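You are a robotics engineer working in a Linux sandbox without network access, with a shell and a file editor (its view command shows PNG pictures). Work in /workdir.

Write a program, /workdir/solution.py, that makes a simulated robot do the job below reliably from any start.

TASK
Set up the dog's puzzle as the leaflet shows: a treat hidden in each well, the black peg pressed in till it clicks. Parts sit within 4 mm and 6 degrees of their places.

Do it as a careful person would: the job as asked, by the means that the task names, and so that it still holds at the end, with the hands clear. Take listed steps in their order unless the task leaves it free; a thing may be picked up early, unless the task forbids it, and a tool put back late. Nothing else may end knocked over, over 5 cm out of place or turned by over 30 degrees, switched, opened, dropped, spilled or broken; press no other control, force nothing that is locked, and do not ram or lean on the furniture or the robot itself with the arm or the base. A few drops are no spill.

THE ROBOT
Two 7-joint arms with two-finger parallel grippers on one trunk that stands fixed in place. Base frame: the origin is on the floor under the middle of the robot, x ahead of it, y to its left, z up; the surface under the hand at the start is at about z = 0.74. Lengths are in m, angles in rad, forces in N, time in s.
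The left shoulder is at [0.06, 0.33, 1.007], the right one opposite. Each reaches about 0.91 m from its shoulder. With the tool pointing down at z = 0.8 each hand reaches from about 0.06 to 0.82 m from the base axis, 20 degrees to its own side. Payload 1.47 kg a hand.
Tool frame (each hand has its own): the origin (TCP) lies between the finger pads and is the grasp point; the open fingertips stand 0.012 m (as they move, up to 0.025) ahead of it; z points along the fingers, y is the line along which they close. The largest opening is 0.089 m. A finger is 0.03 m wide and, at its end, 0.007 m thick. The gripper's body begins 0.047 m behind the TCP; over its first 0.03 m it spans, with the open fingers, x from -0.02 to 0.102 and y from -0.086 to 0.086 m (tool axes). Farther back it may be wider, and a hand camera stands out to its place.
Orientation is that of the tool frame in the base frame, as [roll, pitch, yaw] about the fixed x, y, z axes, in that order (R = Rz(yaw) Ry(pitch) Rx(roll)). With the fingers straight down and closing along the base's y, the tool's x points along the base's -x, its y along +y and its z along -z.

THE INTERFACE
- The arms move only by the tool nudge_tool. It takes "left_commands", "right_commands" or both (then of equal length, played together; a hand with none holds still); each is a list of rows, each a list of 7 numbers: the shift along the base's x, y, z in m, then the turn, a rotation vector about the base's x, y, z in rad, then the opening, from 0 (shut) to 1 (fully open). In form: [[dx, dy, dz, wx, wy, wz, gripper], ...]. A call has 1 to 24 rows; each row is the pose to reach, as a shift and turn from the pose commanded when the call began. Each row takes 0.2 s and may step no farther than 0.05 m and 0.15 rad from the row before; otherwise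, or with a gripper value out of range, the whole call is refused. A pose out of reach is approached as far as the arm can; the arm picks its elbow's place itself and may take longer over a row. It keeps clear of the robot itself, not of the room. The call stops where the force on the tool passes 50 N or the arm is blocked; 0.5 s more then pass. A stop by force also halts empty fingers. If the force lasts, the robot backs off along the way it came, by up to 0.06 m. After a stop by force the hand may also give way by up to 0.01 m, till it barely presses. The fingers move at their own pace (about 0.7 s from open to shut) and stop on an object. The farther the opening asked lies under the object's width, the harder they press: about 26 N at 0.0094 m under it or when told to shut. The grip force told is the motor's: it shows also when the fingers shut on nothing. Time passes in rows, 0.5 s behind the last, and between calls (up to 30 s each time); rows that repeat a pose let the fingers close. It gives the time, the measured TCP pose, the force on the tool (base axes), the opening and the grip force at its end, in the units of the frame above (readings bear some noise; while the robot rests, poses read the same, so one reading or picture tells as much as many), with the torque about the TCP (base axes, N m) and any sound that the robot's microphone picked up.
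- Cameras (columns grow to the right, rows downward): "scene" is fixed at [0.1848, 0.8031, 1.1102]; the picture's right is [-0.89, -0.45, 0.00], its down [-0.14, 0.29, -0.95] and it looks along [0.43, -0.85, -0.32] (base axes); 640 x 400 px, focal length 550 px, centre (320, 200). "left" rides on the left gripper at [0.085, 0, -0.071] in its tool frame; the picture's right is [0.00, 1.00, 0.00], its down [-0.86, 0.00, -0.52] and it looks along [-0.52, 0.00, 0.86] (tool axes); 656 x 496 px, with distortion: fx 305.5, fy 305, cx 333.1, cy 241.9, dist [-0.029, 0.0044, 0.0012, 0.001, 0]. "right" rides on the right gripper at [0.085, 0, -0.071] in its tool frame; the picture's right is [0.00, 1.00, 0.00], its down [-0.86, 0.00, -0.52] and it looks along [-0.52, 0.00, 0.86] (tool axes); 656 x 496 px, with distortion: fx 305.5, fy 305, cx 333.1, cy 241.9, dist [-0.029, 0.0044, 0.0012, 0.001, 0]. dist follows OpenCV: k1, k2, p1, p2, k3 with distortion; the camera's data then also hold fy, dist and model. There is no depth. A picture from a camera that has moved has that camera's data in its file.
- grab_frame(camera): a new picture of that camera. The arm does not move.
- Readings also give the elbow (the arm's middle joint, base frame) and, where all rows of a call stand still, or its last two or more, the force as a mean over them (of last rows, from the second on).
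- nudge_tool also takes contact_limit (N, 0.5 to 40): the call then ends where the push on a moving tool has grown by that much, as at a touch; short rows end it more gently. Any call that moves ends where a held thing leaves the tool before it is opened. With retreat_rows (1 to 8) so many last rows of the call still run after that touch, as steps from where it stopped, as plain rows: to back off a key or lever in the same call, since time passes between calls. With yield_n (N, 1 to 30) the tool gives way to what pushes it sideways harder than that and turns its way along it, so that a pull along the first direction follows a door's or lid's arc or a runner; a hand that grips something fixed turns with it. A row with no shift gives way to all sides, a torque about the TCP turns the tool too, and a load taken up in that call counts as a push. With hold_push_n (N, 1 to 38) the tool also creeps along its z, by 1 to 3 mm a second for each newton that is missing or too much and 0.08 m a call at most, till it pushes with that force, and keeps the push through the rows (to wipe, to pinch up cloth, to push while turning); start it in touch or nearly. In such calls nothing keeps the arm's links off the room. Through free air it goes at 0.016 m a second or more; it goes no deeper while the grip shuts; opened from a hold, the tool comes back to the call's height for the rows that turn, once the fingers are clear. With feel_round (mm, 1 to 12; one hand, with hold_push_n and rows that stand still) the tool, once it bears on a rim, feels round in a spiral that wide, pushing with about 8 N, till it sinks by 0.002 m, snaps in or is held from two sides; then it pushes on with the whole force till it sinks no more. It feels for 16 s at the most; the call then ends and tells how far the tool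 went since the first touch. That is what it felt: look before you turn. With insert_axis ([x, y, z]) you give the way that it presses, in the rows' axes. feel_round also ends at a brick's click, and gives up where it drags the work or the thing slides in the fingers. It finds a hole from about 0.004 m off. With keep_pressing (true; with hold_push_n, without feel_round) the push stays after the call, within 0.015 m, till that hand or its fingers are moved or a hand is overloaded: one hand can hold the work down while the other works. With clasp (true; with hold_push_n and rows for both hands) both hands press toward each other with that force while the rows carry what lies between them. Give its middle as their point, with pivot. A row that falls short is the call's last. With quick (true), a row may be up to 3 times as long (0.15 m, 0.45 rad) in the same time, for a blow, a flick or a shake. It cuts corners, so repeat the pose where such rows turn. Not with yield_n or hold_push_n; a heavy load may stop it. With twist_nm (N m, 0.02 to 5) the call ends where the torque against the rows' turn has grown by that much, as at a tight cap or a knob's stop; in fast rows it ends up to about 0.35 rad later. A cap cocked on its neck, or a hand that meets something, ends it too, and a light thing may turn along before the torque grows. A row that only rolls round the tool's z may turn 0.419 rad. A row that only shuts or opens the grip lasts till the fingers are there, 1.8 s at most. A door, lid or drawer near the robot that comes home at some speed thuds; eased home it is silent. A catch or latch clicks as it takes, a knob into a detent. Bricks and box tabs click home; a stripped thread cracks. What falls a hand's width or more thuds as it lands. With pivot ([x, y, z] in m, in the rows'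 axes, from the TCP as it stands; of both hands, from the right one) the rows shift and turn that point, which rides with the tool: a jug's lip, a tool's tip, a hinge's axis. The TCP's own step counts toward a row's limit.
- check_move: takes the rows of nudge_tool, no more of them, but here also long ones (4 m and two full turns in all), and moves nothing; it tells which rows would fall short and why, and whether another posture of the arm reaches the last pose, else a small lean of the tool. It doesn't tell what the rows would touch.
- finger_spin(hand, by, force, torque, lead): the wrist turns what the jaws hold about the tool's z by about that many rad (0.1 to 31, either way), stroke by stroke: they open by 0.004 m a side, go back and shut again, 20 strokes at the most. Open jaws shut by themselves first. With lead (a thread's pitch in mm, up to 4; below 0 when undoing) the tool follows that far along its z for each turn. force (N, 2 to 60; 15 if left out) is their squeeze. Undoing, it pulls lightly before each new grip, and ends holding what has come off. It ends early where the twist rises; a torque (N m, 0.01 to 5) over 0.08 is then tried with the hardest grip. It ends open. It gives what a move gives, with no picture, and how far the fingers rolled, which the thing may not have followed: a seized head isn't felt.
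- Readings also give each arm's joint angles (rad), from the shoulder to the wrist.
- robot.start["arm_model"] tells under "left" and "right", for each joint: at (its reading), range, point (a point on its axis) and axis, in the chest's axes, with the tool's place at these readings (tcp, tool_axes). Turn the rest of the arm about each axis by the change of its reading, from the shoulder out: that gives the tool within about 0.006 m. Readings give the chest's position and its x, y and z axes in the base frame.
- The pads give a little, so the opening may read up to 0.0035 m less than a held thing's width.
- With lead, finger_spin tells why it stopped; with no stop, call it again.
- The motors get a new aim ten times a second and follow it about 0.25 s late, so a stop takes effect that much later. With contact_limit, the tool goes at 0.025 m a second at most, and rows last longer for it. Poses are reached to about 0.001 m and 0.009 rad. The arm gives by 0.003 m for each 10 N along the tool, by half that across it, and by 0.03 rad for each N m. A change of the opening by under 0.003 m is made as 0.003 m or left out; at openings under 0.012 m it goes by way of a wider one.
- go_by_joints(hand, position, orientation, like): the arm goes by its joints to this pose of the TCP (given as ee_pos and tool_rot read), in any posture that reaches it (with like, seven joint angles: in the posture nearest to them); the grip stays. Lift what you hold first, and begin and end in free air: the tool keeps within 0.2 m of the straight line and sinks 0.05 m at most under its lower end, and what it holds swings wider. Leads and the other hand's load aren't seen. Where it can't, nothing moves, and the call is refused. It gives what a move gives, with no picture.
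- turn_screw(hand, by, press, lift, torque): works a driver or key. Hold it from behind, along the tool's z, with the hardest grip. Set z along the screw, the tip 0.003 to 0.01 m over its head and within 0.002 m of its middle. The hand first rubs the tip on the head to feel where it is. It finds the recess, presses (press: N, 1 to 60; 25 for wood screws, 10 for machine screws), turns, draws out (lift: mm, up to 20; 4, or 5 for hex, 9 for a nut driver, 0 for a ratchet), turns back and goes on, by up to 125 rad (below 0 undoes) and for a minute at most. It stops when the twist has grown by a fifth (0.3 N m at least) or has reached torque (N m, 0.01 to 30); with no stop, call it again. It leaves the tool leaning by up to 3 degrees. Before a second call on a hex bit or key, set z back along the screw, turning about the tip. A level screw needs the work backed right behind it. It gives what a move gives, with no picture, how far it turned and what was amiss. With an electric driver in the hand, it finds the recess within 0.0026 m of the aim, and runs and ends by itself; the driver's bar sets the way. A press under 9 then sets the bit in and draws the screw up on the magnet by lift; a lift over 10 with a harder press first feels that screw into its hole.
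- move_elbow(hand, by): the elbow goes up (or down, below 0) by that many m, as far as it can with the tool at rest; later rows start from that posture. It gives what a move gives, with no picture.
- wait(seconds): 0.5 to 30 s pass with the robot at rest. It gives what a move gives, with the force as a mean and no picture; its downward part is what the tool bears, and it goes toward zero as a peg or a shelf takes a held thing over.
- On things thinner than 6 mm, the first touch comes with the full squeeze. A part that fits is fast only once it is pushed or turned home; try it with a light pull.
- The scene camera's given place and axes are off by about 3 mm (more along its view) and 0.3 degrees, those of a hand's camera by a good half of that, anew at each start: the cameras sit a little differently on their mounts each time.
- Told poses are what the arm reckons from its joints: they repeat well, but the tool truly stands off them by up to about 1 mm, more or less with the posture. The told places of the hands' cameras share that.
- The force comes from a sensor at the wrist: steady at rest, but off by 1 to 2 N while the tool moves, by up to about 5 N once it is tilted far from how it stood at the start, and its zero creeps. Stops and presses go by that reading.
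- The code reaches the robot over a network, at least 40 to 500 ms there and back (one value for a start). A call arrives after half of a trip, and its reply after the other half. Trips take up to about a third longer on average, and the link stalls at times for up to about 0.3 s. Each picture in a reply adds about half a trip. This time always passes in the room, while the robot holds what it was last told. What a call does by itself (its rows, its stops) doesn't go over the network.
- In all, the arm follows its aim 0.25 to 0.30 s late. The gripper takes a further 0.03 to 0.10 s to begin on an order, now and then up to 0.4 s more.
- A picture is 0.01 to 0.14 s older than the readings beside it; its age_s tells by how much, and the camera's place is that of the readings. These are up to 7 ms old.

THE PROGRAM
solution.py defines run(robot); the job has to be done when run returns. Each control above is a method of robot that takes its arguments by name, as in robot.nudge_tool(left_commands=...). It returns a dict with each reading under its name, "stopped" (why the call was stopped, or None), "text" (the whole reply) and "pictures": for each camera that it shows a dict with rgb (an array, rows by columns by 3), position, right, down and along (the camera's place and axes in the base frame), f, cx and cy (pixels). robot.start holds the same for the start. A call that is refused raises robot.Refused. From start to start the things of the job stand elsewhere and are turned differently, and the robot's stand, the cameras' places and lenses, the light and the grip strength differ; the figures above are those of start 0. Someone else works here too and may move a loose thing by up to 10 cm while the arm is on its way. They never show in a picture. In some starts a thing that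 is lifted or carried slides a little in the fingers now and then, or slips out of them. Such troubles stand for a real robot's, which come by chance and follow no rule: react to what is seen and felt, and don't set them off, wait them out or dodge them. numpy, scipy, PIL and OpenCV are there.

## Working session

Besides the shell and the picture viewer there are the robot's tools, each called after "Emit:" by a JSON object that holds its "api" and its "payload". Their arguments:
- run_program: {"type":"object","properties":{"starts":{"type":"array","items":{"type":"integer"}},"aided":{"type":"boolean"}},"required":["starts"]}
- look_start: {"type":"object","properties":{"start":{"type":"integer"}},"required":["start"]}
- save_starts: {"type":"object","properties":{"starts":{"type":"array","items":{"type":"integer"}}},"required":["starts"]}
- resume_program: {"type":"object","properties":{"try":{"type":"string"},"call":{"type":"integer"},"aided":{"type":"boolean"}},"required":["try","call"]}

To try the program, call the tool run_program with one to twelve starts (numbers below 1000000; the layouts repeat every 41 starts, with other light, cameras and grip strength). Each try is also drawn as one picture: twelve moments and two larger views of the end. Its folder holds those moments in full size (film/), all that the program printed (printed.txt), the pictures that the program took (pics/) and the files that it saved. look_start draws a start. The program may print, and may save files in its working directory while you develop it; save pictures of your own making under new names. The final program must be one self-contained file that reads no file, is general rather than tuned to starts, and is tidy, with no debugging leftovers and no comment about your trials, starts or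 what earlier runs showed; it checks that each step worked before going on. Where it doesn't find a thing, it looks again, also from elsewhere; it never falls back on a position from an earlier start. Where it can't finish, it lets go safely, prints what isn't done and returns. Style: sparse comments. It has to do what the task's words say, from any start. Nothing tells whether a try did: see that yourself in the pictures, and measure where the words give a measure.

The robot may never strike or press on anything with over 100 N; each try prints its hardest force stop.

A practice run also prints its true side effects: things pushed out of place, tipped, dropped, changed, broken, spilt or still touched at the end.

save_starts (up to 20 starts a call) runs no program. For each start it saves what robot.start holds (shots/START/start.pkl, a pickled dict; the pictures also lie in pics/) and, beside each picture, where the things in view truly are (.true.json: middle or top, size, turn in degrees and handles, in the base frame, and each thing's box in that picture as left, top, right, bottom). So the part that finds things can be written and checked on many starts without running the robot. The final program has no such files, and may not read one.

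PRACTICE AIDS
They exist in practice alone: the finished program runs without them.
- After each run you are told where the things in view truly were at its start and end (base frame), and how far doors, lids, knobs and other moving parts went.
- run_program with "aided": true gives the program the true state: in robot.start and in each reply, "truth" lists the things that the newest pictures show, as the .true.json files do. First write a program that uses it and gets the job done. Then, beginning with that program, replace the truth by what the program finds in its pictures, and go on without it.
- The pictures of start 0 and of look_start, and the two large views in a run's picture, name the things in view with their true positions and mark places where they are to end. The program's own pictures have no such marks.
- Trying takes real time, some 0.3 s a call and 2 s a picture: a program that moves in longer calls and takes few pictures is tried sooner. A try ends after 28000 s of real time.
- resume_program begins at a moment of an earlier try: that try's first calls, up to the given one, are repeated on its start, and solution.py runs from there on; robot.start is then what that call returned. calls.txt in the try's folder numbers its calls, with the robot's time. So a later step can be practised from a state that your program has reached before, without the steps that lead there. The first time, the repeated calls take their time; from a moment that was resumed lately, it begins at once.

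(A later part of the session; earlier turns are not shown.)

```bash
cd /workdir; cat src/c_search.py src/d_arm.py
```

```text
def support(board, T, view, others):
    """The share of matching edges among those that fix the board along, or across, its length."""
    edges = view.edges(board, T, 3, view.hand | view.mask(others, 3))
    misfit = view.misfit(edges, T)
    good = (abs(misfit) < 2) & (edges[:, 7] > 0.2)
    say = [(view.misfit(edges, T @ frame(step)) - misfit) ** 2 for step in MM * np.eye(3)[:2]]
    return min(weight[good].sum() / (weight.sum() + 10) for weight in say)


def calibrate(board, views):
    """Fits the camera's seat on its mount together with the board; returns the seat and the match."""
    spread = np.array([0.02, 0.02, 0, 0, 0, 0.2, 0.002, 0.002, 0.003, 0.003, 0.003, 0.003])
    x = np.zeros(12)

    def pose(x):
        return levelled(board.T) @ frame(x[:3], x[3:6])

    def residuals(x):
        seat = frame(x[6:9], x[9:])
        return np.concatenate([v.misfit(e, pose(x), inverse(v.told @ seat)) for v, e in zip(views, edges)])

    for reach in (12, 8, 5, 3, 3):
        edges = [view.edges(board, pose(x), reach, view.hand) for view in views]
        weights = np.concatenate([e[:, 7] for e in edges])
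        x = robust_step(residuals, x, spread, 0.2 * weights, reach / 4)
        for view in views:
            view.remount(x[6:])
    return x[6:], min(np.mean((abs(v.misfit(e, pose(x))) < 1.5) & (e[:, 7] > 0.25)) if len(e) else 0
                      for v, e in zip(views, edges))


# ---------------------------------------------------------------- finding things

def spot_board(view):
    """The board's likeliest pose by its three coloured rings, as (score, pose)."""
    cell = 0.003
    x, y = np.meshgrid(np.arange(0.15, 0.95, cell), np.arange(-0.6, 0.6, cell), indexing="ij")
    uv = view.project(np.stack([x, y, 0 * x + TABLE_Z + FLOOR * MM], -1))
    r = np.hypot(*np.mgrid[-15:16, -15:16]) * cell / MM
    ring, around = abs(r - 31) < 3, (abs(r - 22) < 3) | (abs(r - 40) < 3)
    kernel = (ring / ring.sum() - around / around.sum()).astype(np.float32)
    match = {c: cv2.filter2D(view.sample(view.colour(c) * ~view.hand, uv), -1, kernel) for c in ROUND_WELLS}
    best, found = 0.0, None
    for yaw in np.radians(np.arange(0, 360, 2.0)):
        turn = frame(w=UP * yaw)[:2, :2]
        total = sum(np.roll(match[c], -np.round(turn @ at * MM / cell).astype(int), (0, 1))
                    for c, at in ROUND_WELLS.items())
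        k = np.unravel_index(total.argmax(), total.shape)
        if total[k] > best:
            best, found = total[k], frame((x[k], y[k], TABLE_Z), UP * yaw)
    return best, found


def spot_leaflet(views):
    """The leaflet's pose from the white rim of its lower half, or None."""
    rim = [(6, y, 0, -1) for y in np.linspace(-195, 195, 14)]
    rim += [(s, 202 * k, k, 0) for s in np.linspace(15, 150, 10) for k in (-1, 1)]
    s, y, sideways, upward = np.array(rim).T
    inner = MM * np.c_[0.5 * s, y, 0.87 * s]
    outer = inner + 22 * MM * np.c_[0.5 * upward, sideways, 0.87 * upward]
    feet = np.array([(x, y, TABLE_Z) for x in np.arange(0.7, 1.0, 0.007) for y in np.arange(-0.4, 0.4, 0.01)])
    best, found = 8, None
    for yaw in np.radians(np.arange(-21, 22, 3.0)):
        total = np.zeros(len(feet))
        for view in views:
            a, b = (view.project(feet[:, None] + apply(frame(w=UP * yaw), P)) for P in (inner, outer))
            seen = (view.free(a.reshape(-1, 2)) & view.free(b.reshape(-1, 2))).reshape(len(feet), -1)
            paper = view.colour("paper")
            total += (seen * (view.sample(paper, a) - view.sample(paper, b))).sum(1)
        if total.max() > best:
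            best, found = total.max(), frame(feet[total.argmax()], UP * yaw)
    return found


def resting(thing, turn):
    """The thing's pose, so turned, on a level surface at z = 0 with its middle over the origin."""
    T = frame(-apply(turn, thing.middle)) @ turn
    T[2, 3] -= apply(T, thing.points)[:, 2].min()
    return T


def leaning(towards, by):
    return frame(w=UP * towards) @ frame(w=(0, by, 0))


def resting_poses(thing, fallen=False):
    around = np.arange(8) * PI / 4
    spins = [frame(w=UP * yaw) for yaw in around[:{"lid": 1, "peg": 1, "slider": 4}.get(thing.kind, 2)]]
    turns = [leaning(yaw, PEG_LEAN) for yaw in around] if thing.kind == "peg" else list(spins)
    if fallen and thing.kind == "peg":
        turns += spins + [leaning(yaw, 0.5) for yaw in around[::2]]
    elif fallen and thing.kind != "treat":
        turns += [leaning(yaw, TOPPLED_LEAN) @ spin for yaw in around for spin in spins[::2]]
        turns += [leaning(0, PI) @ spin for spin in spins]
    return [resting(thing, turn) for turn in turns]


def overlap(thing, T, view, others=()):
    """How well the thing's silhouette and the patch of its colour there agree, from 0 to 1."""
    shown = ~(view.hand | view.mask(others, 2))
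    inside, near = view.mask(thing.solid(T)) & shown, view.mask(thing.solid(T), 5) & shown
    colour = view.colour(thing.colour)
    if inside.sum() < 30:
        return 0.0
    return colour[inside].sum() / (inside.sum() + colour[near & ~inside].sum())


def in_sight(thing, T, view, hidden):
    return view.free(view.project(apply(T, thing.points)), hidden).mean()


def spot(thing, view, others, ground=None):
    """Poses at which the picture shows such a thing, as (score, pose), best first.

    With a height map of the ground, it may also have toppled or lie on the board."""
    hidden = view.hand | view.mask(others, 3)
    patches = ((view.colour(thing.colour) > 0.5) & ~hidden).astype(np.uint8)
    patches = cv2.morphologyEx(patches, cv2.MORPH_CLOSE, np.ones((3, 3)))
    if ground is not None:
        thin = int(0.008 * view.K[0, 0] / (view.T[2, 3] - TABLE_Z)) | 1
        patches = cv2.morphologyEx(patches, cv2.MORPH_OPEN, cv2.getStructuringElement(cv2.MORPH_ELLIPSE, (thin, thin)))
    _, _, stats, middles = cv2.connectedComponentsWithStats(patches)
    starts = resting_poses(thing, ground is not None)
    height = apply(starts[0], thing.points)[:, 2].mean()
    found = []
    for area, uv in zip(stats[1:, 4], middles[1:]):
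        level = TABLE_Z + (DISH_FLOOR * MM if thing.kind == "treat" else 0)
        if ground is not None:
            level = max(level, ground.under(view.on_plane(uv, TABLE_Z + FLOOR * MM + height)[0]))
        at = view.on_plane(uv, level + height)[0]
        there = frame((at[0], at[1], level))
        if area < 25 or not on_table(at):
            continue
        if not 0.35 < area / max(view.mask(thing.solid(there @ starts[0])).sum(), 1) < 2.6:
            continue
        reach = int(np.clip(0.2 * np.sqrt(area), 4, 14))
        spread = FLAT if level < TABLE_Z + 0.01 else (0.02, 0.02, 0.005, 0.15, 0.15, 0.5)
        score, T = best_fit(thing, [there @ T for T in starts], [view], spread, (reach, reach, 4, 3), others)
        found.append((score * in_sight(thing, T, view, hidden), T))
    return sorted((pair for pair in found if pair[0] > 0.3), key=lambda pair: -pair[0])


def best_fit(thing, starts, views, spread, reaches, others, ground=TABLE_Z):
    """The best of the fits that don't sink into the ground, as (score, pose)."""
    best = (0.0, starts[0])
    for start in starts:
        T, share, _ = fit(thing, start, views, spread, reaches, others)
        if share > max(best[0], 0.2) and apply(T, thing.points)[:, 2].min() > ground - 0.005:
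            score = share * np.mean([overlap(thing, T, view, others) for view in views])
            best = max(best, (score, T), key=lambda pair: pair[0])
    return best


def squares(view, T, span):
    """How sharply a treat's top shows at each mm of a plane: scores, yaws and the places in the plane."""
    x, y = np.mgrid[-span[0] - 12:span[0] + 13, -span[1] - 12:span[1] + 13]
    places = MM * np.stack([x, y, 0 * x], -1)
    image = np.log(view.sample(view.rgb, view.project(apply(T, places))) + 0.04)
    u, v = np.mgrid[-12:13, -12:13]
    yaws, sides = np.arange(60) * PI / 30, []
    for yaw in yaws:
        out, along = u * np.cos(yaw) + v * np.sin(yaw), v * np.cos(yaw) - u * np.sin(yaw)
        inner, outer = (np.maximum(1 - abs(out - d), 0) * (abs(along) < 5.5) for d in (7, 9.8))
        sides.append(norm(cv2.filter2D(image, -1, inner / inner.sum() - outer / outer.sum()))[12:-12, 12:-12])
    weakest = np.array(sides).reshape(4, 15, *sides[0].shape).min(0)
    return weakest.max(0), yaws[weakest.argmax(0)], places[12:-12, 12:-12]


def on_table(p):
    return 0.2 < p[0] < 1.03 and -0.68 < p[1] < 0.6


# ---------------------------------------------------------------- room to move

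def grid(xs, ys, zs, counts):
    axes = [np.linspace(*span, n) for span, n in zip((xs, ys, zs), counts)]
    return MM * np.stack(np.meshgrid(*axes), -1).reshape(-1, 3)


HAND_POINTS = np.vstack([grid((-24, 24), (-50, 50), (-45, -45), (3, 5, 1)),
                         grid((-55, -55), (-25, 25), (-116, -72), (1, 3, 3)),
                         grid((72, 108), (-20, 20), (-95, -57), (3, 3, 2)),
                         lathe((40, -135), (45, -190), (50, -240), sides=10)])


def finger_points(opening):
    """Points on the fingers' ends, and on their linkage."""
    w, t = opening / 2 / MM, fingertip(opening) / MM
    tips = np.vstack([grid((-15, 15), (w, w + 7), (t, t), (7, 3, 1)),
                      grid((-15, 15), (w, w + 7), (t - 30, t - 5), (2, 2, 6)),
                      grid((-10, 10), (w + 14, w + 14), (t - 35, t - 7), (3, 1, 4))])
    links = np.vstack([grid((-15, 15), (w + 18, w + 18), (t - 43, t - 43), (2, 1, 1)),
                       grid((-7, 7), (w + 42, w + 42), (t - 58, t - 58), (2, 1, 1))])
    return [np.vstack([P, P * (1, -1, 1)]) for P in (tips, links)]


class Heights:
    """Height maps of everything on the table: true to size, and with a safety margin."""
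    CELL, ORIGIN, SIZE = 0.0015, np.array([-0.3, -0.95]), (1000, 1270)

    def __init__(self, things):
        self.fine = np.full(self.SIZE, TABLE_Z, np.float32)
        pieces = []
        for thing in things:
            if thing.kind == "leaflet":
                pieces += [apply(thing.T, box((0.5 * s - 8, 190), (-216, 216), (0, 0.87 * s + 9)))
                           for s in range(0, 301, 10)]
            else:
                pieces += thing.solid()
        pieces += [box((1070, 1300), (-1000, 1000), (0, 3000)), box((-300, 1300), (-1000, -720), (0, 3000))]
        for piece in sorted(pieces, key=lambda P: P[:, 2].max()):
            corners = np.round((piece[:, 1::-1] - self.ORIGIN[::-1]) / self.CELL * 8).astype(np.int32)
            cv2.fillConvexPoly(self.fine, cv2.convexHull(corners), float(piece[:, 2].max()), cv2.LINE_8, 3)
        self.wide = cv2.dilate(self.fine, cv2.getStructuringElement(cv2.MORPH_ELLIPSE, (15, 15)))

    def under(self, P, wide=False):
        i = np.clip(np.round((P[..., :2] - self.ORIGIN) / self.CELL).astype(int), 0, np.array(self.SIZE) - 1)
        return (self.wide if wide else self.fine)[i[..., 0], i[..., 1]]

    def gap(self, P, wide=False):
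        return (P[..., 2] - self.under(P, wide)).min(-1)


def line(a, b, count):
    """Poses from just after a up to b, for whole batches: (n, count, 6)."""
    a, b = np.broadcast_arrays(np.atleast_2d(a), np.atleast_2d(b))
    return a[:, None] + (b - a)[:, None] * (np.arange(1, count + 1) / count)[:, None]


def raised(pose, by):
    return pose + np.multiply.outer(by, (0, 0, 1, 0, 0, 0))


# ---------------------------------------------------------------- one arm

class Arm:
    def __init__(self, robot, side):
        self.robot, self.side = robot, side
        model, chest = robot.start["arm_model"][side], np.array(robot.start["chest position"])
        self.zero, self.range = np.array(model["at"]), np.array(model["range"])
        self.points, self.tcp = np.array(model["point"]) + chest, np.array(model["tcp"]) + chest
        self.axes = np.array(model["axis"]) / norm(np.array(model["axis"]))[:, None]
        self.tool_axes = np.array(model["tool_axes"]).T
        self.skew = np.cross(np.eye(3), self.axes[:, None])
        self.shoulder = self.points[0]
        self.mount, self.grey, self.other = np.zeros(6), None, None
        self.widest = robot.start[side + "_opening"]
        self.width = self.widest
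        self.read(robot.start)
        self.aim, self.parked_q = self.tool, self.q
        self.load, self.held = None, None

    def read(self, reply):
        self.reply = reply
        self.tool = frame(reply[self.side + "_ee_pos"])
        self.tool[:3, :3] = Rotation.from_euler("xyz", reply[self.side + "_tool_rot"]).as_matrix()
        self.q = np.array(reply[self.side + "_joint angles"])
        self.opening, self.force = reply[self.side + "_opening"], np.array(reply[self.side + "_force"])
        usual = heading(self.tool[:3, 3] - self.shoulder) + self.q[6] * np.sign(self.axes[6, 2])
        yaw = usual + wrap(heading(self.tool[:3, 1]) + PI / 2 - usual)
        self.pose = np.r_[self.tool[:3, 3], yaw, np.arctan2(self.tool[2, 0], -self.tool[2, 2]),
                          -np.arcsin(self.tool[2, 1])]

    def unwound(self, poses):
        """The same poses, with the yaw at which the wrist is least wound up."""
        poses = np.array(poses, float)
        outward = heading(poses[..., :3] - self.shoulder)
        poses[..., 3] = outward + wrap(poses[..., 3] - outward)
        return poses

    def kinematics(self, q):
        R, t = np.tile(np.eye(3), (len(q), 1, 1)), np.zeros((len(q), 3))
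        points, axes = [], []
        for angle, point, axis, K in zip((q - self.zero).T, self.points, self.axes, self.skew):
            points.append(R @ point + t)
            axes.append(R @ axis)
            R = R @ (np.eye(3) + np.sin(angle)[:, None, None] * K + (1 - np.cos(angle))[:, None, None] * (K @ K))
            t = points[-1] - R @ point
        return R @ self.tcp + t, R @ self.tool_axes, np.stack(points, 1), np.stack(axes, 1)

    def solve(self, q, poses, rounds=2, level=0.0):
        """Least joint motion to the poses, as the robot does it; level draws the elbow upright."""
        goal = tool_axes(poses)
        for _ in range(rounds):
            p, R, points, axes = self.kinematics(q)
            miss = np.c_[poses[:, :3] - p, np.cross(R, goal, axis=1).sum(2) / 2]
            J = np.concatenate([np.cross(axes, p[:, None] - points), axes], 2)
            pull = np.zeros_like(q)
            pull[:, 2] = -level * q[:, 2]
            wanted = (miss - (pull[:, None] @ J)[:, 0])[..., None]
            step = J @ np.linalg.solve(J.transpose(0, 2, 1) @ J + 1e-5 * np.eye(6), wanted)
            q = q + np.clip(pull + step[..., 0], -0.5, 0.5)
        return q

    def skeleton(self, q):
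        p, _, points, _ = self.kinematics(q)
        elbow, wrist, flange = points[:, 3], points[:, 4], points[:, 6]
        return np.stack([elbow, (2 * elbow + wrist) / 3, (elbow + 2 * wrist) / 3, wrist,
                         (wrist + flange) / 2, flange, (flange + p) / 2, p], 1)

    def rehearse(self, q, paths, heights, opening):
        """Cost of each path of a batch (infinite where it can't be done), and the joints at its end."""
        q = np.array(np.broadcast_to(q, (len(paths), 7)))
        cost, strain = np.zeros(len(paths)), np.zeros(len(paths))
        tips, links = finger_points(opening)
        bulk = np.vstack([links, HAND_POINTS])
        neighbour = self.other.skeleton(self.other.parked_q[None])[0]

        def margins(q):
            return np.c_[q[:, 5] - 0.2, q[:, 3] - 0.56, 2.98 - q[:, 3],
                         np.minimum(q - self.range[:, 0], self.range[:, 1] - q)[:, [0, 1, 2, 4, 6]] - 0.1]

        least = np.minimum(margins(q) - 0.03, 0)
        for k in range(paths.shape[1]):
            live = np.flatnonzero(np.isfinite(cost))
            if not len(live):
                break
            poses, before = paths[live, k], q[live]
            q[live] = now = self.solve(before, poses)
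            bones, axes = self.skeleton(now), tool_axes(poses).transpose(0, 2, 1)
            fine, coarse = poses[:, None, :3] + tips @ axes, poses[:, None, :3] + bulk @ axes
            room = margins(now)
            ok = ((room > least[live]).all(1) & (norm(bones[:, -1] - poses[:, :3]) < 0.003)
                  & (heights.gap(fine) > 0.0008) & (heights.gap(coarse, True) > 0.008)
                  & (heights.gap(bones[:, :4], True) > 0.08)
                  & (norm(bones[:, :, None] - neighbour).min((1, 2)) > 0.2))
            tight = np.maximum(1 - room / (0.3, 0.3, 0.2, 0.3, 0.3, 0.3, 0.3, 0.6), 0).sum(1)
            tight += 0.5 * (heights.gap(fine, True) < 0) + 0.5 * (heights.gap(coarse, True) < 0.02)
            strain[live] = np.maximum(strain[live], tight)
            cost[live] += np.where(ok, 0.1 * abs(now - before) @ (1, 1, 2, 1, 2, 1, 1), np.inf)
        return cost + strain, q

    def nudge(self, tools, **options):
        turn = self.aim[:3, :3].T
        rows = [[*(T[:3, 3] - self.aim[:3, 3]), *Rotation.from_matrix(T[:3, :3] @ turn).as_rotvec(),
                 self.width / self.widest] for T in tools]
        reply = self.robot.nudge_tool(**{self.side + "_commands": np.array(rows).tolist()}, **options)
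        self.read(reply)
        self.other.read(reply)
        slack = inverse(tools[-1]) @ self.tool
        turned = Rotation.from_matrix(slack[:3, :3]).as_rotvec()
        arrived = not reply["stopped"] and norm(slack[:3, 3]) < 0.004 and norm(turned) < 0.03
        self.aim = tools[-1] @ frame(0.3 * slack[:3, 3], 0.3 * turned) if arrived else self.tool
        return arrived

    def follow(self, path, step=0.03, **options):
        """Moves through the poses; tells whether the tool got to the last."""
        path = np.vstack([self.pose, path])
        legs = np.diff(path, axis=0)
        along = np.r_[0, np.cumsum(np.maximum(norm(legs[:, :3]) / step, norm(legs[:, 3:]) / 0.125) + 1e-9)]
        marks = np.linspace(0, along[-1], int(np.ceil(along[-1])) + 1)[1:]
        tools = [tool_frame(pose) for pose in np.stack([np.interp(marks, along, column) for column in path.T], 1)]
        tools.append(tools[-1])
        chunks = np.array_split(np.array(tools), -(-len(tools) // 24))
        return all(self.nudge(chunk, **options) for chunk in chunks)

    def move(self, path, step=0.03, **options):
        if not self.follow(path, step, **options):
            raise Trouble("the %s hand was held up" % self.side)

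    def rise(self, by):
        """Goes straight up, slowly at first."""
        self.follow([raised(self.pose, by)], 0.012)

    def grip(self, width):
        self.width = min(width, self.widest)
        self.nudge([self.aim] * 2)

    def push(self, force, rows, **options):
        """Bears straight down for a while; tells whether that made a sound."""
        self.nudge([self.aim] * rows, hold_push_n=force, insert_axis=[0, 0, -1], **options)
        self.aim = self.tool
        return bool(self.reply.get("heard"))

    def look(self, reply=None):
        picture = (reply or self.robot.grab_frame(camera=self.side))["pictures"][self.side]
        view = View(picture, self.tool, self.opening, self.mount, self.grey)
        self.grey = view.grey
        return view

    def swing_to(self, pose):
        """Goes by the joints to the pose, with the elbow upright; a wide swing is made only well above the table."""
        outward, sense = heading(pose[:3] - self.shoulder), np.sign(self.axes[0, 2])
        seed = np.array([[sense * outward, 0.2, 0, 1.8, 0, 1.14, sense * (outward - pose[3])]])
        like = self.solve(seed, pose[None], 30, 0.3)[0]
        sound = (abs(like) < (2, 1.9, 0.3, 3, 2, 3, 2.9)).all() and like[5] > 0.3
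        if sound and (min(pose[2], self.pose[2]) > TABLE_Z + 0.22 or abs(like - self.q).max() < 1.0):
            angles = Rotation.from_matrix(tool_axes(pose)).as_euler("xyz")
            try:
                self.read(self.robot.go_by_joints(hand=self.side, position=pose[:3].tolist(),
                                                  orientation=angles.tolist(), like=like.tolist()))
                self.aim = self.tool
            except self.robot.Refused:
                pass
```

```bash
cd /workdir; cat src/e_places.py src/f_scene.py src/g_motion.py
```

```text
# ---------------------------------------------------------------- grasps and places

CARRY = 0.08
# Per kind, in mm: the grip point's height on the thing, its width there, the opening to come with,
# and the height on the thing that the fingers must stay above.
GRIPS = {"treat": (12.5, 17, 30, 6.5), "slider": (28, 21, 42, 16), "lid": (33, 21, 44, 16), "peg": (45, 23, 38, -99)}
GENTLE = 0.0125     # the opening to ask for on a treat, which is brittle
TILTS = (0, 0.18, 0.35, 0.5, 0.62, 0.74, 0.84, 0.93)


def grip_point(thing, T=None):
    return apply(thing.T if T is None else T, UP * GRIPS[thing.kind][0] * MM)


def grasps(thing, heights, yaw=0.0):
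    """Tool poses that take the thing by its knob, head or upper half."""
    if thing.kind == "treat":
        square = heading(thing.T[:3, 0]) + np.arange(4) * PI / 2
        poses = deepest(thing, heights, square, TILTS[:4])
        for askew in (0, 0.2, 0.4, 0.6, 0.78):
            if not len(poses):
                poses = np.vstack([deepest(thing, heights, np.r_[square - askew, square + askew], TILTS[:3], aside)
                                   for aside in MM * np.array([0, -4, 4, -8, 8, -11, 11])])
        return poses
    if lean(thing.T) < 0.1:
        return deepest(thing, heights, yaw + np.arange(24) * PI / 12, TILTS)
    poses = []
    for roll in (0, -0.14, 0.14, -0.26, 0.26):      # about the thing's own axis, for more reach
        askew = np.arcsin(np.clip(np.tan(roll) / np.tan(lean(thing.T)), -1, 1))
        yaws = heading(thing.T[:3, 2]) + np.array([askew, PI - askew])
        poses.append(deepest(thing, heights, yaws, TILTS + (-0.18, -0.35, -0.5), roll=roll))
    return np.vstack(poses)


def deepest(thing, heights, yaws, tilts, aside=0.0, roll=0.0):
    """For each yaw and tilt the deepest grasp that there is room for, if any."""
    _, width, opening, floor = np.array(GRIPS[thing.kind]) * MM
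    poses = np.array([[(0, 0, 0, yaw, tilt, roll)] * 12 for tilt in tilts for yaw in yaws], float)
    axes, tilt = tool_axes(poses), poses[..., 4]
    inward = np.linspace(0.012, 0.003 if lean(thing.T) > 0.1 else 0.001, 12) + 0 * tilt
    on_pad = np.stack([aside - np.clip(0.02 * tilt, -0.008, 0.008), 0 * tilt, fingertip(width) - inward], -1)
    poses[..., :3] = grip_point(thing) - (axes @ on_pad[..., None])[..., 0]
    tips = poses[..., None, :3] + np.vstack([finger_points(w)[0] for w in (width, opening)]) @ axes.swapaxes(-1, -2)
    own = apply(inverse(thing.T), tips)
    room = (heights.gap(tips) > 0.002) & ((own[..., 2] > floor) | (norm(own[..., :2]) > 0.04)).all(-1)
    return poses[np.arange(len(poses)), room.argmax(1)][room.any(1)]


class Place:
    """A pose to set a thing down in, given in the board's frame or else the base's."""

    def __init__(self, T, board=None, period=None, cost=0.0):
        self.T, self.board, self.period, self.cost = T, board, period, cost

    def pose(self):
        return self.board.T @ self.T if self.board else self.T

    def tools(self, thing, held, near=None):
        """Tool poses that put the thing there, or the one nearest to a yaw; held is its pose in the tool's frame."""
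        T, axis = self.pose(), held[:3, 2]
        level = np.array([0, 0, 0, 0, np.arctan2(axis[0], -axis[2]), -np.arcsin(axis[1])])
        if lean(T) > 0.1:
            yaws, tilts = heading(T[:3, 2]) + np.array([0, PI]), wrap(level[4] + lean(T) * np.array([-1, 1]))
        elif self.period:
            yaws = heading(T[:3, 0]) - heading(tool_axes(level) @ held[:3, 0]) + np.arange(0, 6.2, self.period)
            tilts = level[4]
        else:
            yaws, tilts = (near or 0) + np.arange(18) * PI / 9, level[4]
        poses = np.tile(level, (len(yaws), 1))
        poses[:, 3], poses[:, 4] = (near or 0) + wrap(yaws - (near or 0)), tilts
        poses[:, :3] = T[:3, 3] - tool_axes(poses) @ held[:3, 3]
        if not self.board:
            poses[:, 2] = TABLE_Z - lowest(thing, held, poses)
        return poses if near is None else poses[abs(poses[:, 3] - near).argmin()]


def lowest(thing, held, poses):
    """Height of the held thing's lowest point over the TCP."""
    return (tool_axes(poses)[..., 2, :] @ apply(held, thing.points).T).min(-1)


def on_board(at, z):
    return frame(MM * np.array([*at, z]))


# The sliders end a little deeper than their wells' middles, which leaves the peg room.
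SLIDER_HOMES = {c: on_board((x, CHANNEL_Y), FLOOR) for c, x in zip(CHANNEL_WELLS, (-110.3, -59.6, -8.8))}
LID_HOMES = {c: on_board(at, FLOOR - 7) for c, at in ROUND_WELLS.items()}
# A treat is let go where the fingers stay clear of the board and of the channel's lips.
TREAT_DROPS = {c: on_board(at, FLOOR + (3 if c in CHANNEL_WELLS else -3)) for c, at in WELLS.items()}
PEG_DROP = on_board(PEG_HOLE, FLOOR - 8)


def cruise(start, ends, height):
    """Paths that rise to the height, cross over and come down to the ends."""
    start, ends = np.broadcast_arrays(np.atleast_2d(start), np.atleast_2d(ends))
    a, b = (raised(pose, np.maximum(height - pose[:, 2], 0)) for pose in (start, ends))
    return np.concatenate([line(start, a, 2), line(a, b, 18), line(b, ends, 3)], 1)


def variants(paths, shoulder):
    """Crossings as they are, with less tilt in their middle to spare the wrist, and drawn in to spare the reach."""
    eased, drawn = paths.copy(), paths.copy()
    middle = np.sin(np.arange(1, 19) * PI / 18)
    eased[:, 2:20, 4] *= 1 - 0.85 * middle ** 2
    drawn[:, 2:20, :2] += 0.2 * middle[:, None] * (shoulder[:2] - paths[:, 2:20, :2])
    return np.concatenate([paths, eased, drawn])


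# ---------------------------------------------------------------- what is where

SURE = {"treat": 0.4, "slider": 0.45, "lid": 0.5, "peg": 0.33, "block": 0.5}
# How far a thing may shift and turn in the fingers, along and about the tool's axes.
PLAY = {"slider": (0.003, 0.001, 0.003, 0.08, 0.04, 0.08), "lid": (0.003, 0.001, 0.003, 0.08, 0.04, 0.08),
        "peg": (0.001, 0.0007, 0.001, 0.05, 0.03, 0.05)}


def new_treat():
    return Thing("treat", "treat", "brown")


def in_channel(pose):
    """Whether a slider at this pose on the board lies in the channel, which then sets its height and turn."""
    x, y, z = pose[:3, 3] / MM
    square = lean(pose) < 0.1 and abs(wrap(heading(pose[:3, 0]), PI)) < 0.2
    return z < FLOOR + 6 and (abs(y - CHANNEL_Y) < 12 if x < 65 else square and abs(y - CHANNEL_Y) < 6)


class Scene:
    def __init__(self):
        self.board = Thing("board", "board", "timber")
        self.leaflet = Thing("leaflet", "leaflet", "paper")
        self.block = Thing("peg block", "block", "brown")
        self.peg = Thing("peg", "peg", "black")
        self.sliders = {c: Thing(c + " slider", "slider", c) for c in CHANNEL_WELLS}
        self.lids = {c: Thing(c + " lid", "lid", c) for c in ROUND_WELLS}
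        self.parts = [*self.sliders.values(), *self.lids.values(), self.peg]
        self.treats, self.dish = [], []
        self.riding = {}        # what lies on the board, with its pose there

    def things(self, *but):
        every = [self.board, self.leaflet, self.block, *self.parts, *self.treats]
        return [thing for thing in every if thing.T is not None and thing not in but]

    def heights(self, *but):
        return Heights(self.things(*but))

    def solids(self, *but):
        return [piece for thing in self.things(*but) for piece in thing.solid()]

    def look(self, arm):
        view = arm.look()
        if self.board.T is not None:
            view.wood = view.mask(self.board.solid())
        return view

    def point(self, at, z):
        return apply(self.board.T, MM * np.array([*at, z]))

    def over_board(self, p):
        return (abs(apply(inverse(self.board.T), p)[:2]) < (0.15, 0.095)).all()

    def lookalikes(self, thing):
        """A lid's ring on the board has the lid's colour."""
        if thing.kind != "lid":
            return []
        return [apply(self.board.T, piece) for piece in ring_pieces(ROUND_WELLS[thing.colour])]

    def in_front(self, thing, view, T):
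        """Pieces of other things that may hide part of this one or be taken for it."""
        eye, middle = view.T[:3, 3], apply(T, thing.middle)
        pieces = [piece for piece in self.solids(thing, self.board, self.leaflet)
                  if norm(piece.mean(0) - eye) < norm(middle - eye)]
        if self.over_board(middle) and apply(T, thing.points)[:, 2].min() < TABLE_Z + (FLOOR + 4) * MM:
            pieces += [apply(self.board.T, rail) for rail in RAILS]
        return pieces + self.lookalikes(thing)

    def record(self, thing, T):
        thing.T, thing.missing = T, False
        self.riding.pop(thing, None)
        if self.over_board(thing.centre):
            pose = inverse(self.board.T) @ T
            if thing.kind == "slider" and in_channel(pose):
                pose = on_board((pose[0, 3] / MM, CHANNEL_Y), FLOOR)
            self.riding[thing], thing.T = pose, self.board.T @ pose

    def set_board(self, T):
        self.board.T = T
        for thing, pose in self.riding.items():
            thing.T = T @ pose

    def track_board(self, view):
        others = self.solids(self.board, self.leaflet)
        spread = (0.004, 0.004, 0.0007, 0.001, 0.001, 0.02)
        T = fit(self.board, levelled(self.board.T), [view], spread, (10, 6, 3, 3), others)[0]
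        moved = norm(T[:2, 3] - self.board.T[:2, 3]) > 0.002
        self.board.missing = support(self.board, T, view, others) < (0.42 if moved else 0.25)
        if not self.board.missing:
            self.set_board(T)
        return not self.board.missing

    def seek_board(self, view):
        score, T = spot_board(view)
        if score > 0.6:
            self.set_board(T)
        return score > 0.6 and self.track_board(view)

    def check_board(self, view):
        if not self.track_board(view):
            raise Trouble("the board is not where it was")

    def note(self, view, but=None):
        """Records the loose things that the picture shows on the table."""
        backdrop = self.solids(self.block, *self.parts, *self.treats)
        for thing in self.parts + [self.block]:
            if thing in self.riding or thing is but:
                continue
            for score, T in spot(thing, view, backdrop)[:1]:
                moved = thing.T is not None and 0.01 < norm(apply(T, thing.middle) - thing.centre) < 0.13
                if score > thing.score or (moved and score > SURE[thing.kind] + 0.15):
                    thing.score, thing.T = score, T
        others = self.solids(*self.treats)
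        for treat in [treat for treat in self.treats if treat is not but and treat not in self.riding]:
            if in_sight(treat, treat.T, view, view.hand | view.mask(others, 3)) == 1:
                if overlap(treat, treat.T, view) < 0.1:
                    self.treats.remove(treat)
        for score, T in spot(new_treat(), view, others):
            same = [treat for treat in self.treats if norm(treat.T[:2, 3] - T[:2, 3]) < 0.018]
            if not same and score > 0.5:
                same = [new_treat()]
                self.treats += same
            if same and score > same[0].score:
                same[0].score, same[0].T = score, T

    def note_strays(self, view):
        """Records a treat that lies on the board, where its colour doesn't tell it from the wood."""
        plane = self.board.T @ on_board((0, 0), FLOOR + 7 + TREAT_HEIGHT)
        scores, yaws, places = squares(view, plane, (150, 95))
        uv = view.project(apply(plane, places))
        hidden = view.mask(self.solids(self.board), 10) | cv2.dilate(view.hand.astype(np.uint8), np.ones((25, 25)))
        for at in WELLS.values():
            hidden |= view.mask([apply(self.board.T, lathe((15, WELL_FLOOR), (15, FLOOR), at=at))])
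        scores *= view.free(uv.reshape(-1, 2), hidden > 0).reshape(scores.shape)
        scores *= view.sample(cv2.blur(view.colour("brown"), (11, 11)), uv) > 0.4
        k = np.unravel_index(scores.argmax(), scores.shape)
        if scores[k] > 0.22:
            level = Heights([self.board, *self.riding]).under(view.on_plane(uv[k], plane[2, 3])[0])
            level = max(level, TABLE_Z + FLOOR * MM)
            top = view.on_plane(uv[k], level + TREAT_HEIGHT * MM)[0]
            self.treats.append(new_treat())
            self.record(self.treats[-1], frame((*top[:2], level), UP * (heading(plane[:3, 0]) + yaws[k])))

    def holds_treat(self, view, colour):
        plane = self.board.T @ on_board(WELLS[colour], WELL_FLOOR + TREAT_HEIGHT)
        scores, _, places = squares(view, plane, (7, 7))
        return scores[norm(places) < 0.0072].max() > 0.3

    def lid_shows(self, view, lid):
        """Whether the lid's colour fills its place and nothing but its ring around that."""
        solid, at = lid.solid(self.board.T @ LID_HOMES[lid.colour]), ROUND_WELLS[lid.colour]
        shown = ~(view.hand | view.mask(self.solids(lid, self.board, self.leaflet), 3))
        inside = view.mask(solid) & shown
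        ring, around = (apply(self.board.T, lathe((r, FLOOR), at=at)) for r in (34, 50))
        beside = view.mask([around]) & ~view.mask(solid + [ring], 4) & shown
        colour = view.colour(lid.colour)
        return colour[inside].sum() - 3 * colour[beside].sum() > 0.6 * inside.sum() > 100

    def sight(self, thing, view, spread=FLAT):
        """Measures a thing that should show in the picture; tells whether it does."""
        if thing.kind == "treat" and thing in self.riding:
            top = frame(UP * TREAT_HEIGHT * MM)
            scores, yaws, places = squares(view, thing.T @ top, (8, 8))
            k = np.unravel_index(scores.argmax(), scores.shape)
            seen, T = scores[k] > 0.15, thing.T @ frame(places[k], UP * yaws[k])
        else:
            about = frame(thing.centre)
            turn = 0 if thing in self.riding else {"slider": PI / 2, "peg": PI, "treat": PI / 4}.get(thing.kind, 0)
            starts = [about @ frame(w=UP * by) @ inverse(about) @ thing.T for by in {0, turn}]
            others = self.in_front(thing, view, thing.T)
            score, T = best_fit(thing, starts, [view], spread, (12, 8, 5, 3, 3), others)
            seen = score > SURE[thing.kind]
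        if seen:
            self.record(thing, T)
        thing.missing = not seen
        return seen

    def measure(self, thing, T, views):
        """Measures a thing that lies near a pose, however it is turned; tells whether it is there."""
        middle = apply(T, thing.middle)
        others = [piece for view in views for piece in self.in_front(thing, view, T)]
        below = frame((*middle[:2], Heights([self.board]).under(middle)))
        starts, reaches = [below @ S for S in resting_poses(thing, True)], (16, 12, 8, 5, 3, 3)
        ground = TABLE_Z + (FLOOR - 7) * MM * self.over_board(middle)
        score, level = best_fit(thing, starts, views, LEVEL, reaches, others, ground)
        better, askew = best_fit(thing, [T, level] + starts, views, LOOSE, reaches, others, ground)
        on_bare_table = apply(askew, thing.points)[:, 2].min() < TABLE_Z + 0.002 and score > 0.6
        score, T = (better, askew) if better > score + (0.25 if on_bare_table else 0.08) else (score, level)
        if score > SURE[thing.kind]:
            self.record(thing, T)
            thing.score = 1.0
        return score > SURE[thing.kind]

    def sight_load(self, arm, view):
        """Measures how the held thing sits in the fingers."""
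        thing = arm.load
        if thing.kind not in PLAY:
            return
        about = view.tool @ frame(grip_point(thing, arm.held))
        fits = [fit(thing, about @ frame(w=(0, pitch, 0)) @ inverse(about) @ view.tool @ arm.held, [view],
                    PLAY[thing.kind], (14, 10, 6, 4, 3, 2), self.lookalikes(thing), about) for pitch in (0, -0.2, 0.2)]
        T, share, _ = fits[np.argmax([share - handicap for (_, share, _), handicap in zip(fits, (0, 0.1, 0.1))])]
        if share > (0.4 if thing.kind == "peg" else 0.55):
            arm.held = inverse(view.tool) @ T
        thing.T = arm.tool @ arm.held

    def offset(self, thing, home):
        """A thing's shift from a pose on the board, in the board's axes."""
        return (inverse(self.board.T @ home) @ thing.T)[:3, 3]


# ---------------------------------------------------------------- getting about

class Mover(Scene):
    def __init__(self, robot):
        super().__init__()
        self.robot = robot
        self.left, self.right = self.arms = Arm(robot, "left"), Arm(robot, "right")
        self.left.other, self.right.other = self.right, self.left
        self.random, self.setbacks = np.random.default_rng(0), 0

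    def by_nearness(self, point):
        return sorted(self.arms, key=lambda arm: norm(point - arm.shoulder))

    def route(self, arm, ends, height, heights, opening, q=None, start=None, then=None):
        """Rehearses crossings to the ends and the paths that follow them; returns costs, paths and joints."""
        direct = cruise(arm.pose if start is None else start, ends, height)
        q = np.broadcast_to(arm.q if q is None else q, (len(direct), 7))
        paths = variants(direct, arm.shoulder)
        whole = paths if then is None else np.concatenate([paths, np.concatenate([then] * 3)], 1)
        cost, q = arm.rehearse(np.concatenate([q] * 3), whole, heights, opening)
        best = cost.reshape(3, -1).argmin(0) * len(direct) + np.arange(len(direct))
        # After a setback, other ways than the cheapest get their turn.
        variety = 0.4 * min(max(self.setbacks - 1, 0), 3) * self.random.random(len(best))
        return cost[best] + variety, paths[best], q[best]

    def go(self, arm, ends, extra=0.0):
        """Takes the empty hand to the cheapest of the ends."""
        cost, paths, _ = self.route(arm, arm.unwound(ends), TABLE_Z + 0.12, self.heights(), arm.width)
        if not np.isfinite(cost).any():
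            raise Trouble("the %s hand found no way" % arm.side)
        arm.move(paths[(cost + extra).argmin()], 0.04)
        if abs(arm.q[2]) > 0.45:
            arm.swing_to(arm.pose)

    def park(self, arm):
        aside = np.array([0.36, 0.46 * np.sign(arm.shoulder[1]), 1.0])
        if norm(arm.pose[:3] - aside) > 0.01:
            try:
                self.go(arm, [(*aside, yaw, 0, 0) for yaw in np.linspace(-1.5, 1.5, 7)])
            except Trouble:
                arm.rise(max(aside[2] - arm.pose[2], 0))
                arm.swing_to(np.r_[aside, 0, 0, 0])
            arm.parked_q = arm.q
        if norm(arm.pose[:3] - aside) > 0.01:
            raise Trouble("the %s hand could not get out of the way" % arm.side)

    def view_of(self, arm, point, distance, turn=None, slant=0.0):
        """A picture of the point, about so far slanted from above and so turned from the arm's outward direction."""
        self.park(arm.other)
        outward = heading(np.array(point) - arm.shoulder)
        turns, insistence = np.r_[np.linspace(-2, 2, 9), turn or 0], 0.2 if turn is None else 3
        ends = np.array([(0, 0, 0, outward + by, tilt, 0) for by in turns for tilt in (-0.25, 0, 0.2, 0.4, 0.6, 0.8)])
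        angle = CAMERA_PITCH - 0.13
        ends[:, :3] = point - tool_axes(ends) @ (CAMERA + distance * np.array([-np.sin(angle), 0, np.cos(angle)]))
        arm.width = arm.widest
        self.go(arm, ends, 3 * abs(ends[:, 4] + slant - angle) + insistence * abs(ends[:, 3] - outward - turns[-1]))
        return self.look(arm)

    def approaches(self, arm, thing, heights, shift=None):
        """Grasps, with the cost, path and joints of getting over each and of lifting or shifting from there."""
        poses = arm.unwound(grasps(thing, heights))
        if not len(poses):
            return poses, np.zeros(0), None, None
        overs = raised(poses, 0.05)
        ends = poses if shift is None else poses + np.r_[shift, 0, 0, 0]
        then = np.concatenate([line(overs, poses, 4), line(poses, ends, 1 if shift is None else 8),
                               line(ends, raised(ends, 0.05), 1)], 1)
        cost, paths, joints = self.route(arm, overs, TABLE_Z + 0.11, heights, GRIPS[thing.kind][2] * MM, then=then)
        return poses, cost + abs(poses[:, 4:]) @ (1.5, 6), paths, joints

    def deliveries(self, arm, thing, places, starts, joints, helds, heights):
        """Ways from the starts to the places, as (cost, start's index, place, path), cheapest first."""
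        ways = [(i, place, end) for i, held in enumerate(helds) for place in places
                for end in arm.unwound(place.tools(thing, held)) if abs(end[4]) < 1.0]
        if not ways:
            return []
        index, owners, ends = zip(*ways)
        index, ends = np.array(index), np.array(ends)
        height = np.array([TABLE_Z + CARRY - lowest(thing, helds[i], line(starts[i], end, 4)[0]).min()
                           for i, _, end in ways])
        cost, paths, _ = self.route(arm, ends, height, heights, (GRIPS[thing.kind][1] + 6) * MM,
                                    joints[index], starts[index])
        cost += 1.5 * abs(ends[:, 4]) + [place.cost for place in owners]
        if thing.kind == "peg":
            cost += 3 * (ends[:, 4] > 0.6)      # from above, the head hides the shaft
        return [(cost[k], index[k], owners[k], paths[k]) for k in np.argsort(cost) if np.isfinite(cost[k])]

    def plan(self, thing, places, arms=None):
        """The best way to bring the thing to one of the places: cost, arm, path to the thing and grasp."""
        heights, best = self.heights(thing), (np.inf, None, None, None)
        for arm in arms or self.by_nearness(thing.centre):
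            if best[0] < 3:
                break
            poses, cost, paths, joints = self.approaches(arm, thing, heights)
            order = np.argsort(cost)[:np.isfinite(cost).sum()]
            for first in range(0, len(order), 12):
                some = order[first:first + 12]
                if cost[some[0]] + 0.8 > best[0]:
                    break
                helds = [inverse(tool_frame(pose)) @ thing.T for pose in poses[some]]
                for more, k, _, _ in self.deliveries(arm, thing, places, paths[some, -1], joints[some], helds, heights):
                    if more + cost[some[k]] < best[0]:
                        best = (more + cost[some[k]], arm, paths[some[k]], poses[some[k]])
        return best

    def free_spots(self, thing, arm):
        """Clear places on the table, handiest for the arm first."""
        heights, ring = self.heights(thing), lathe((0, 0), (25, 0), (50, 0), (70, 0), sides=16)
        spots = np.array([(x, y, TABLE_Z) for x in np.arange(0.3, 0.8, 0.03) for y in np.arange(-0.54, 0.5, 0.03)])
        clear = heights.gap(spots[:, None] + ring, True) > -0.001
        for point in self.dish:
            clear &= norm(spots[:, :2] - point[:2]) > 0.11
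        spots = spots[clear]
        handy = norm(spots[:, :2] - arm.shoulder[:2] * (1, 0.8) - (0.47, 0))
        chosen = []
        for spot_at in spots[np.argsort(handy)]:
            if all(norm(spot_at - other) > 0.1 for other in chosen):
                chosen.append(spot_at)
        return chosen[:3]

    def stages(self, thing, place):
        """Places on the table from which the thing can be brought to its place, at the cost of that."""
        was, stages = thing.T, []
        around = np.arange(12) * PI / 6
        for arm in self.by_nearness(thing.centre):
            for spot_at in self.free_spots(thing, arm):
                for turn in [leaning(yaw, PEG_LEAN) for yaw in around] if thing.kind == "peg" else [np.eye(4)]:
                    thing.T = frame(spot_at) @ resting(thing, turn)
                    stages.append(Place(thing.T, cost=self.plan(thing, [place], [arm])[0]))
                    if thing.kind in ("lid", "slider") and lean(was) > 1:
                        # Let go at a slant, it falls back on its foot.
                        stages += [Place(thing.T @ leaning(yaw, 0.75), cost=stages[-1].cost) for yaw in around]
                thing.T = was
                if thing.kind == "peg" and min(stage.cost for stage in stages) < 5:
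                    return [stage for stage in stages if np.isfinite(stage.cost)]
        return [stage for stage in stages if np.isfinite(stage.cost)]
```

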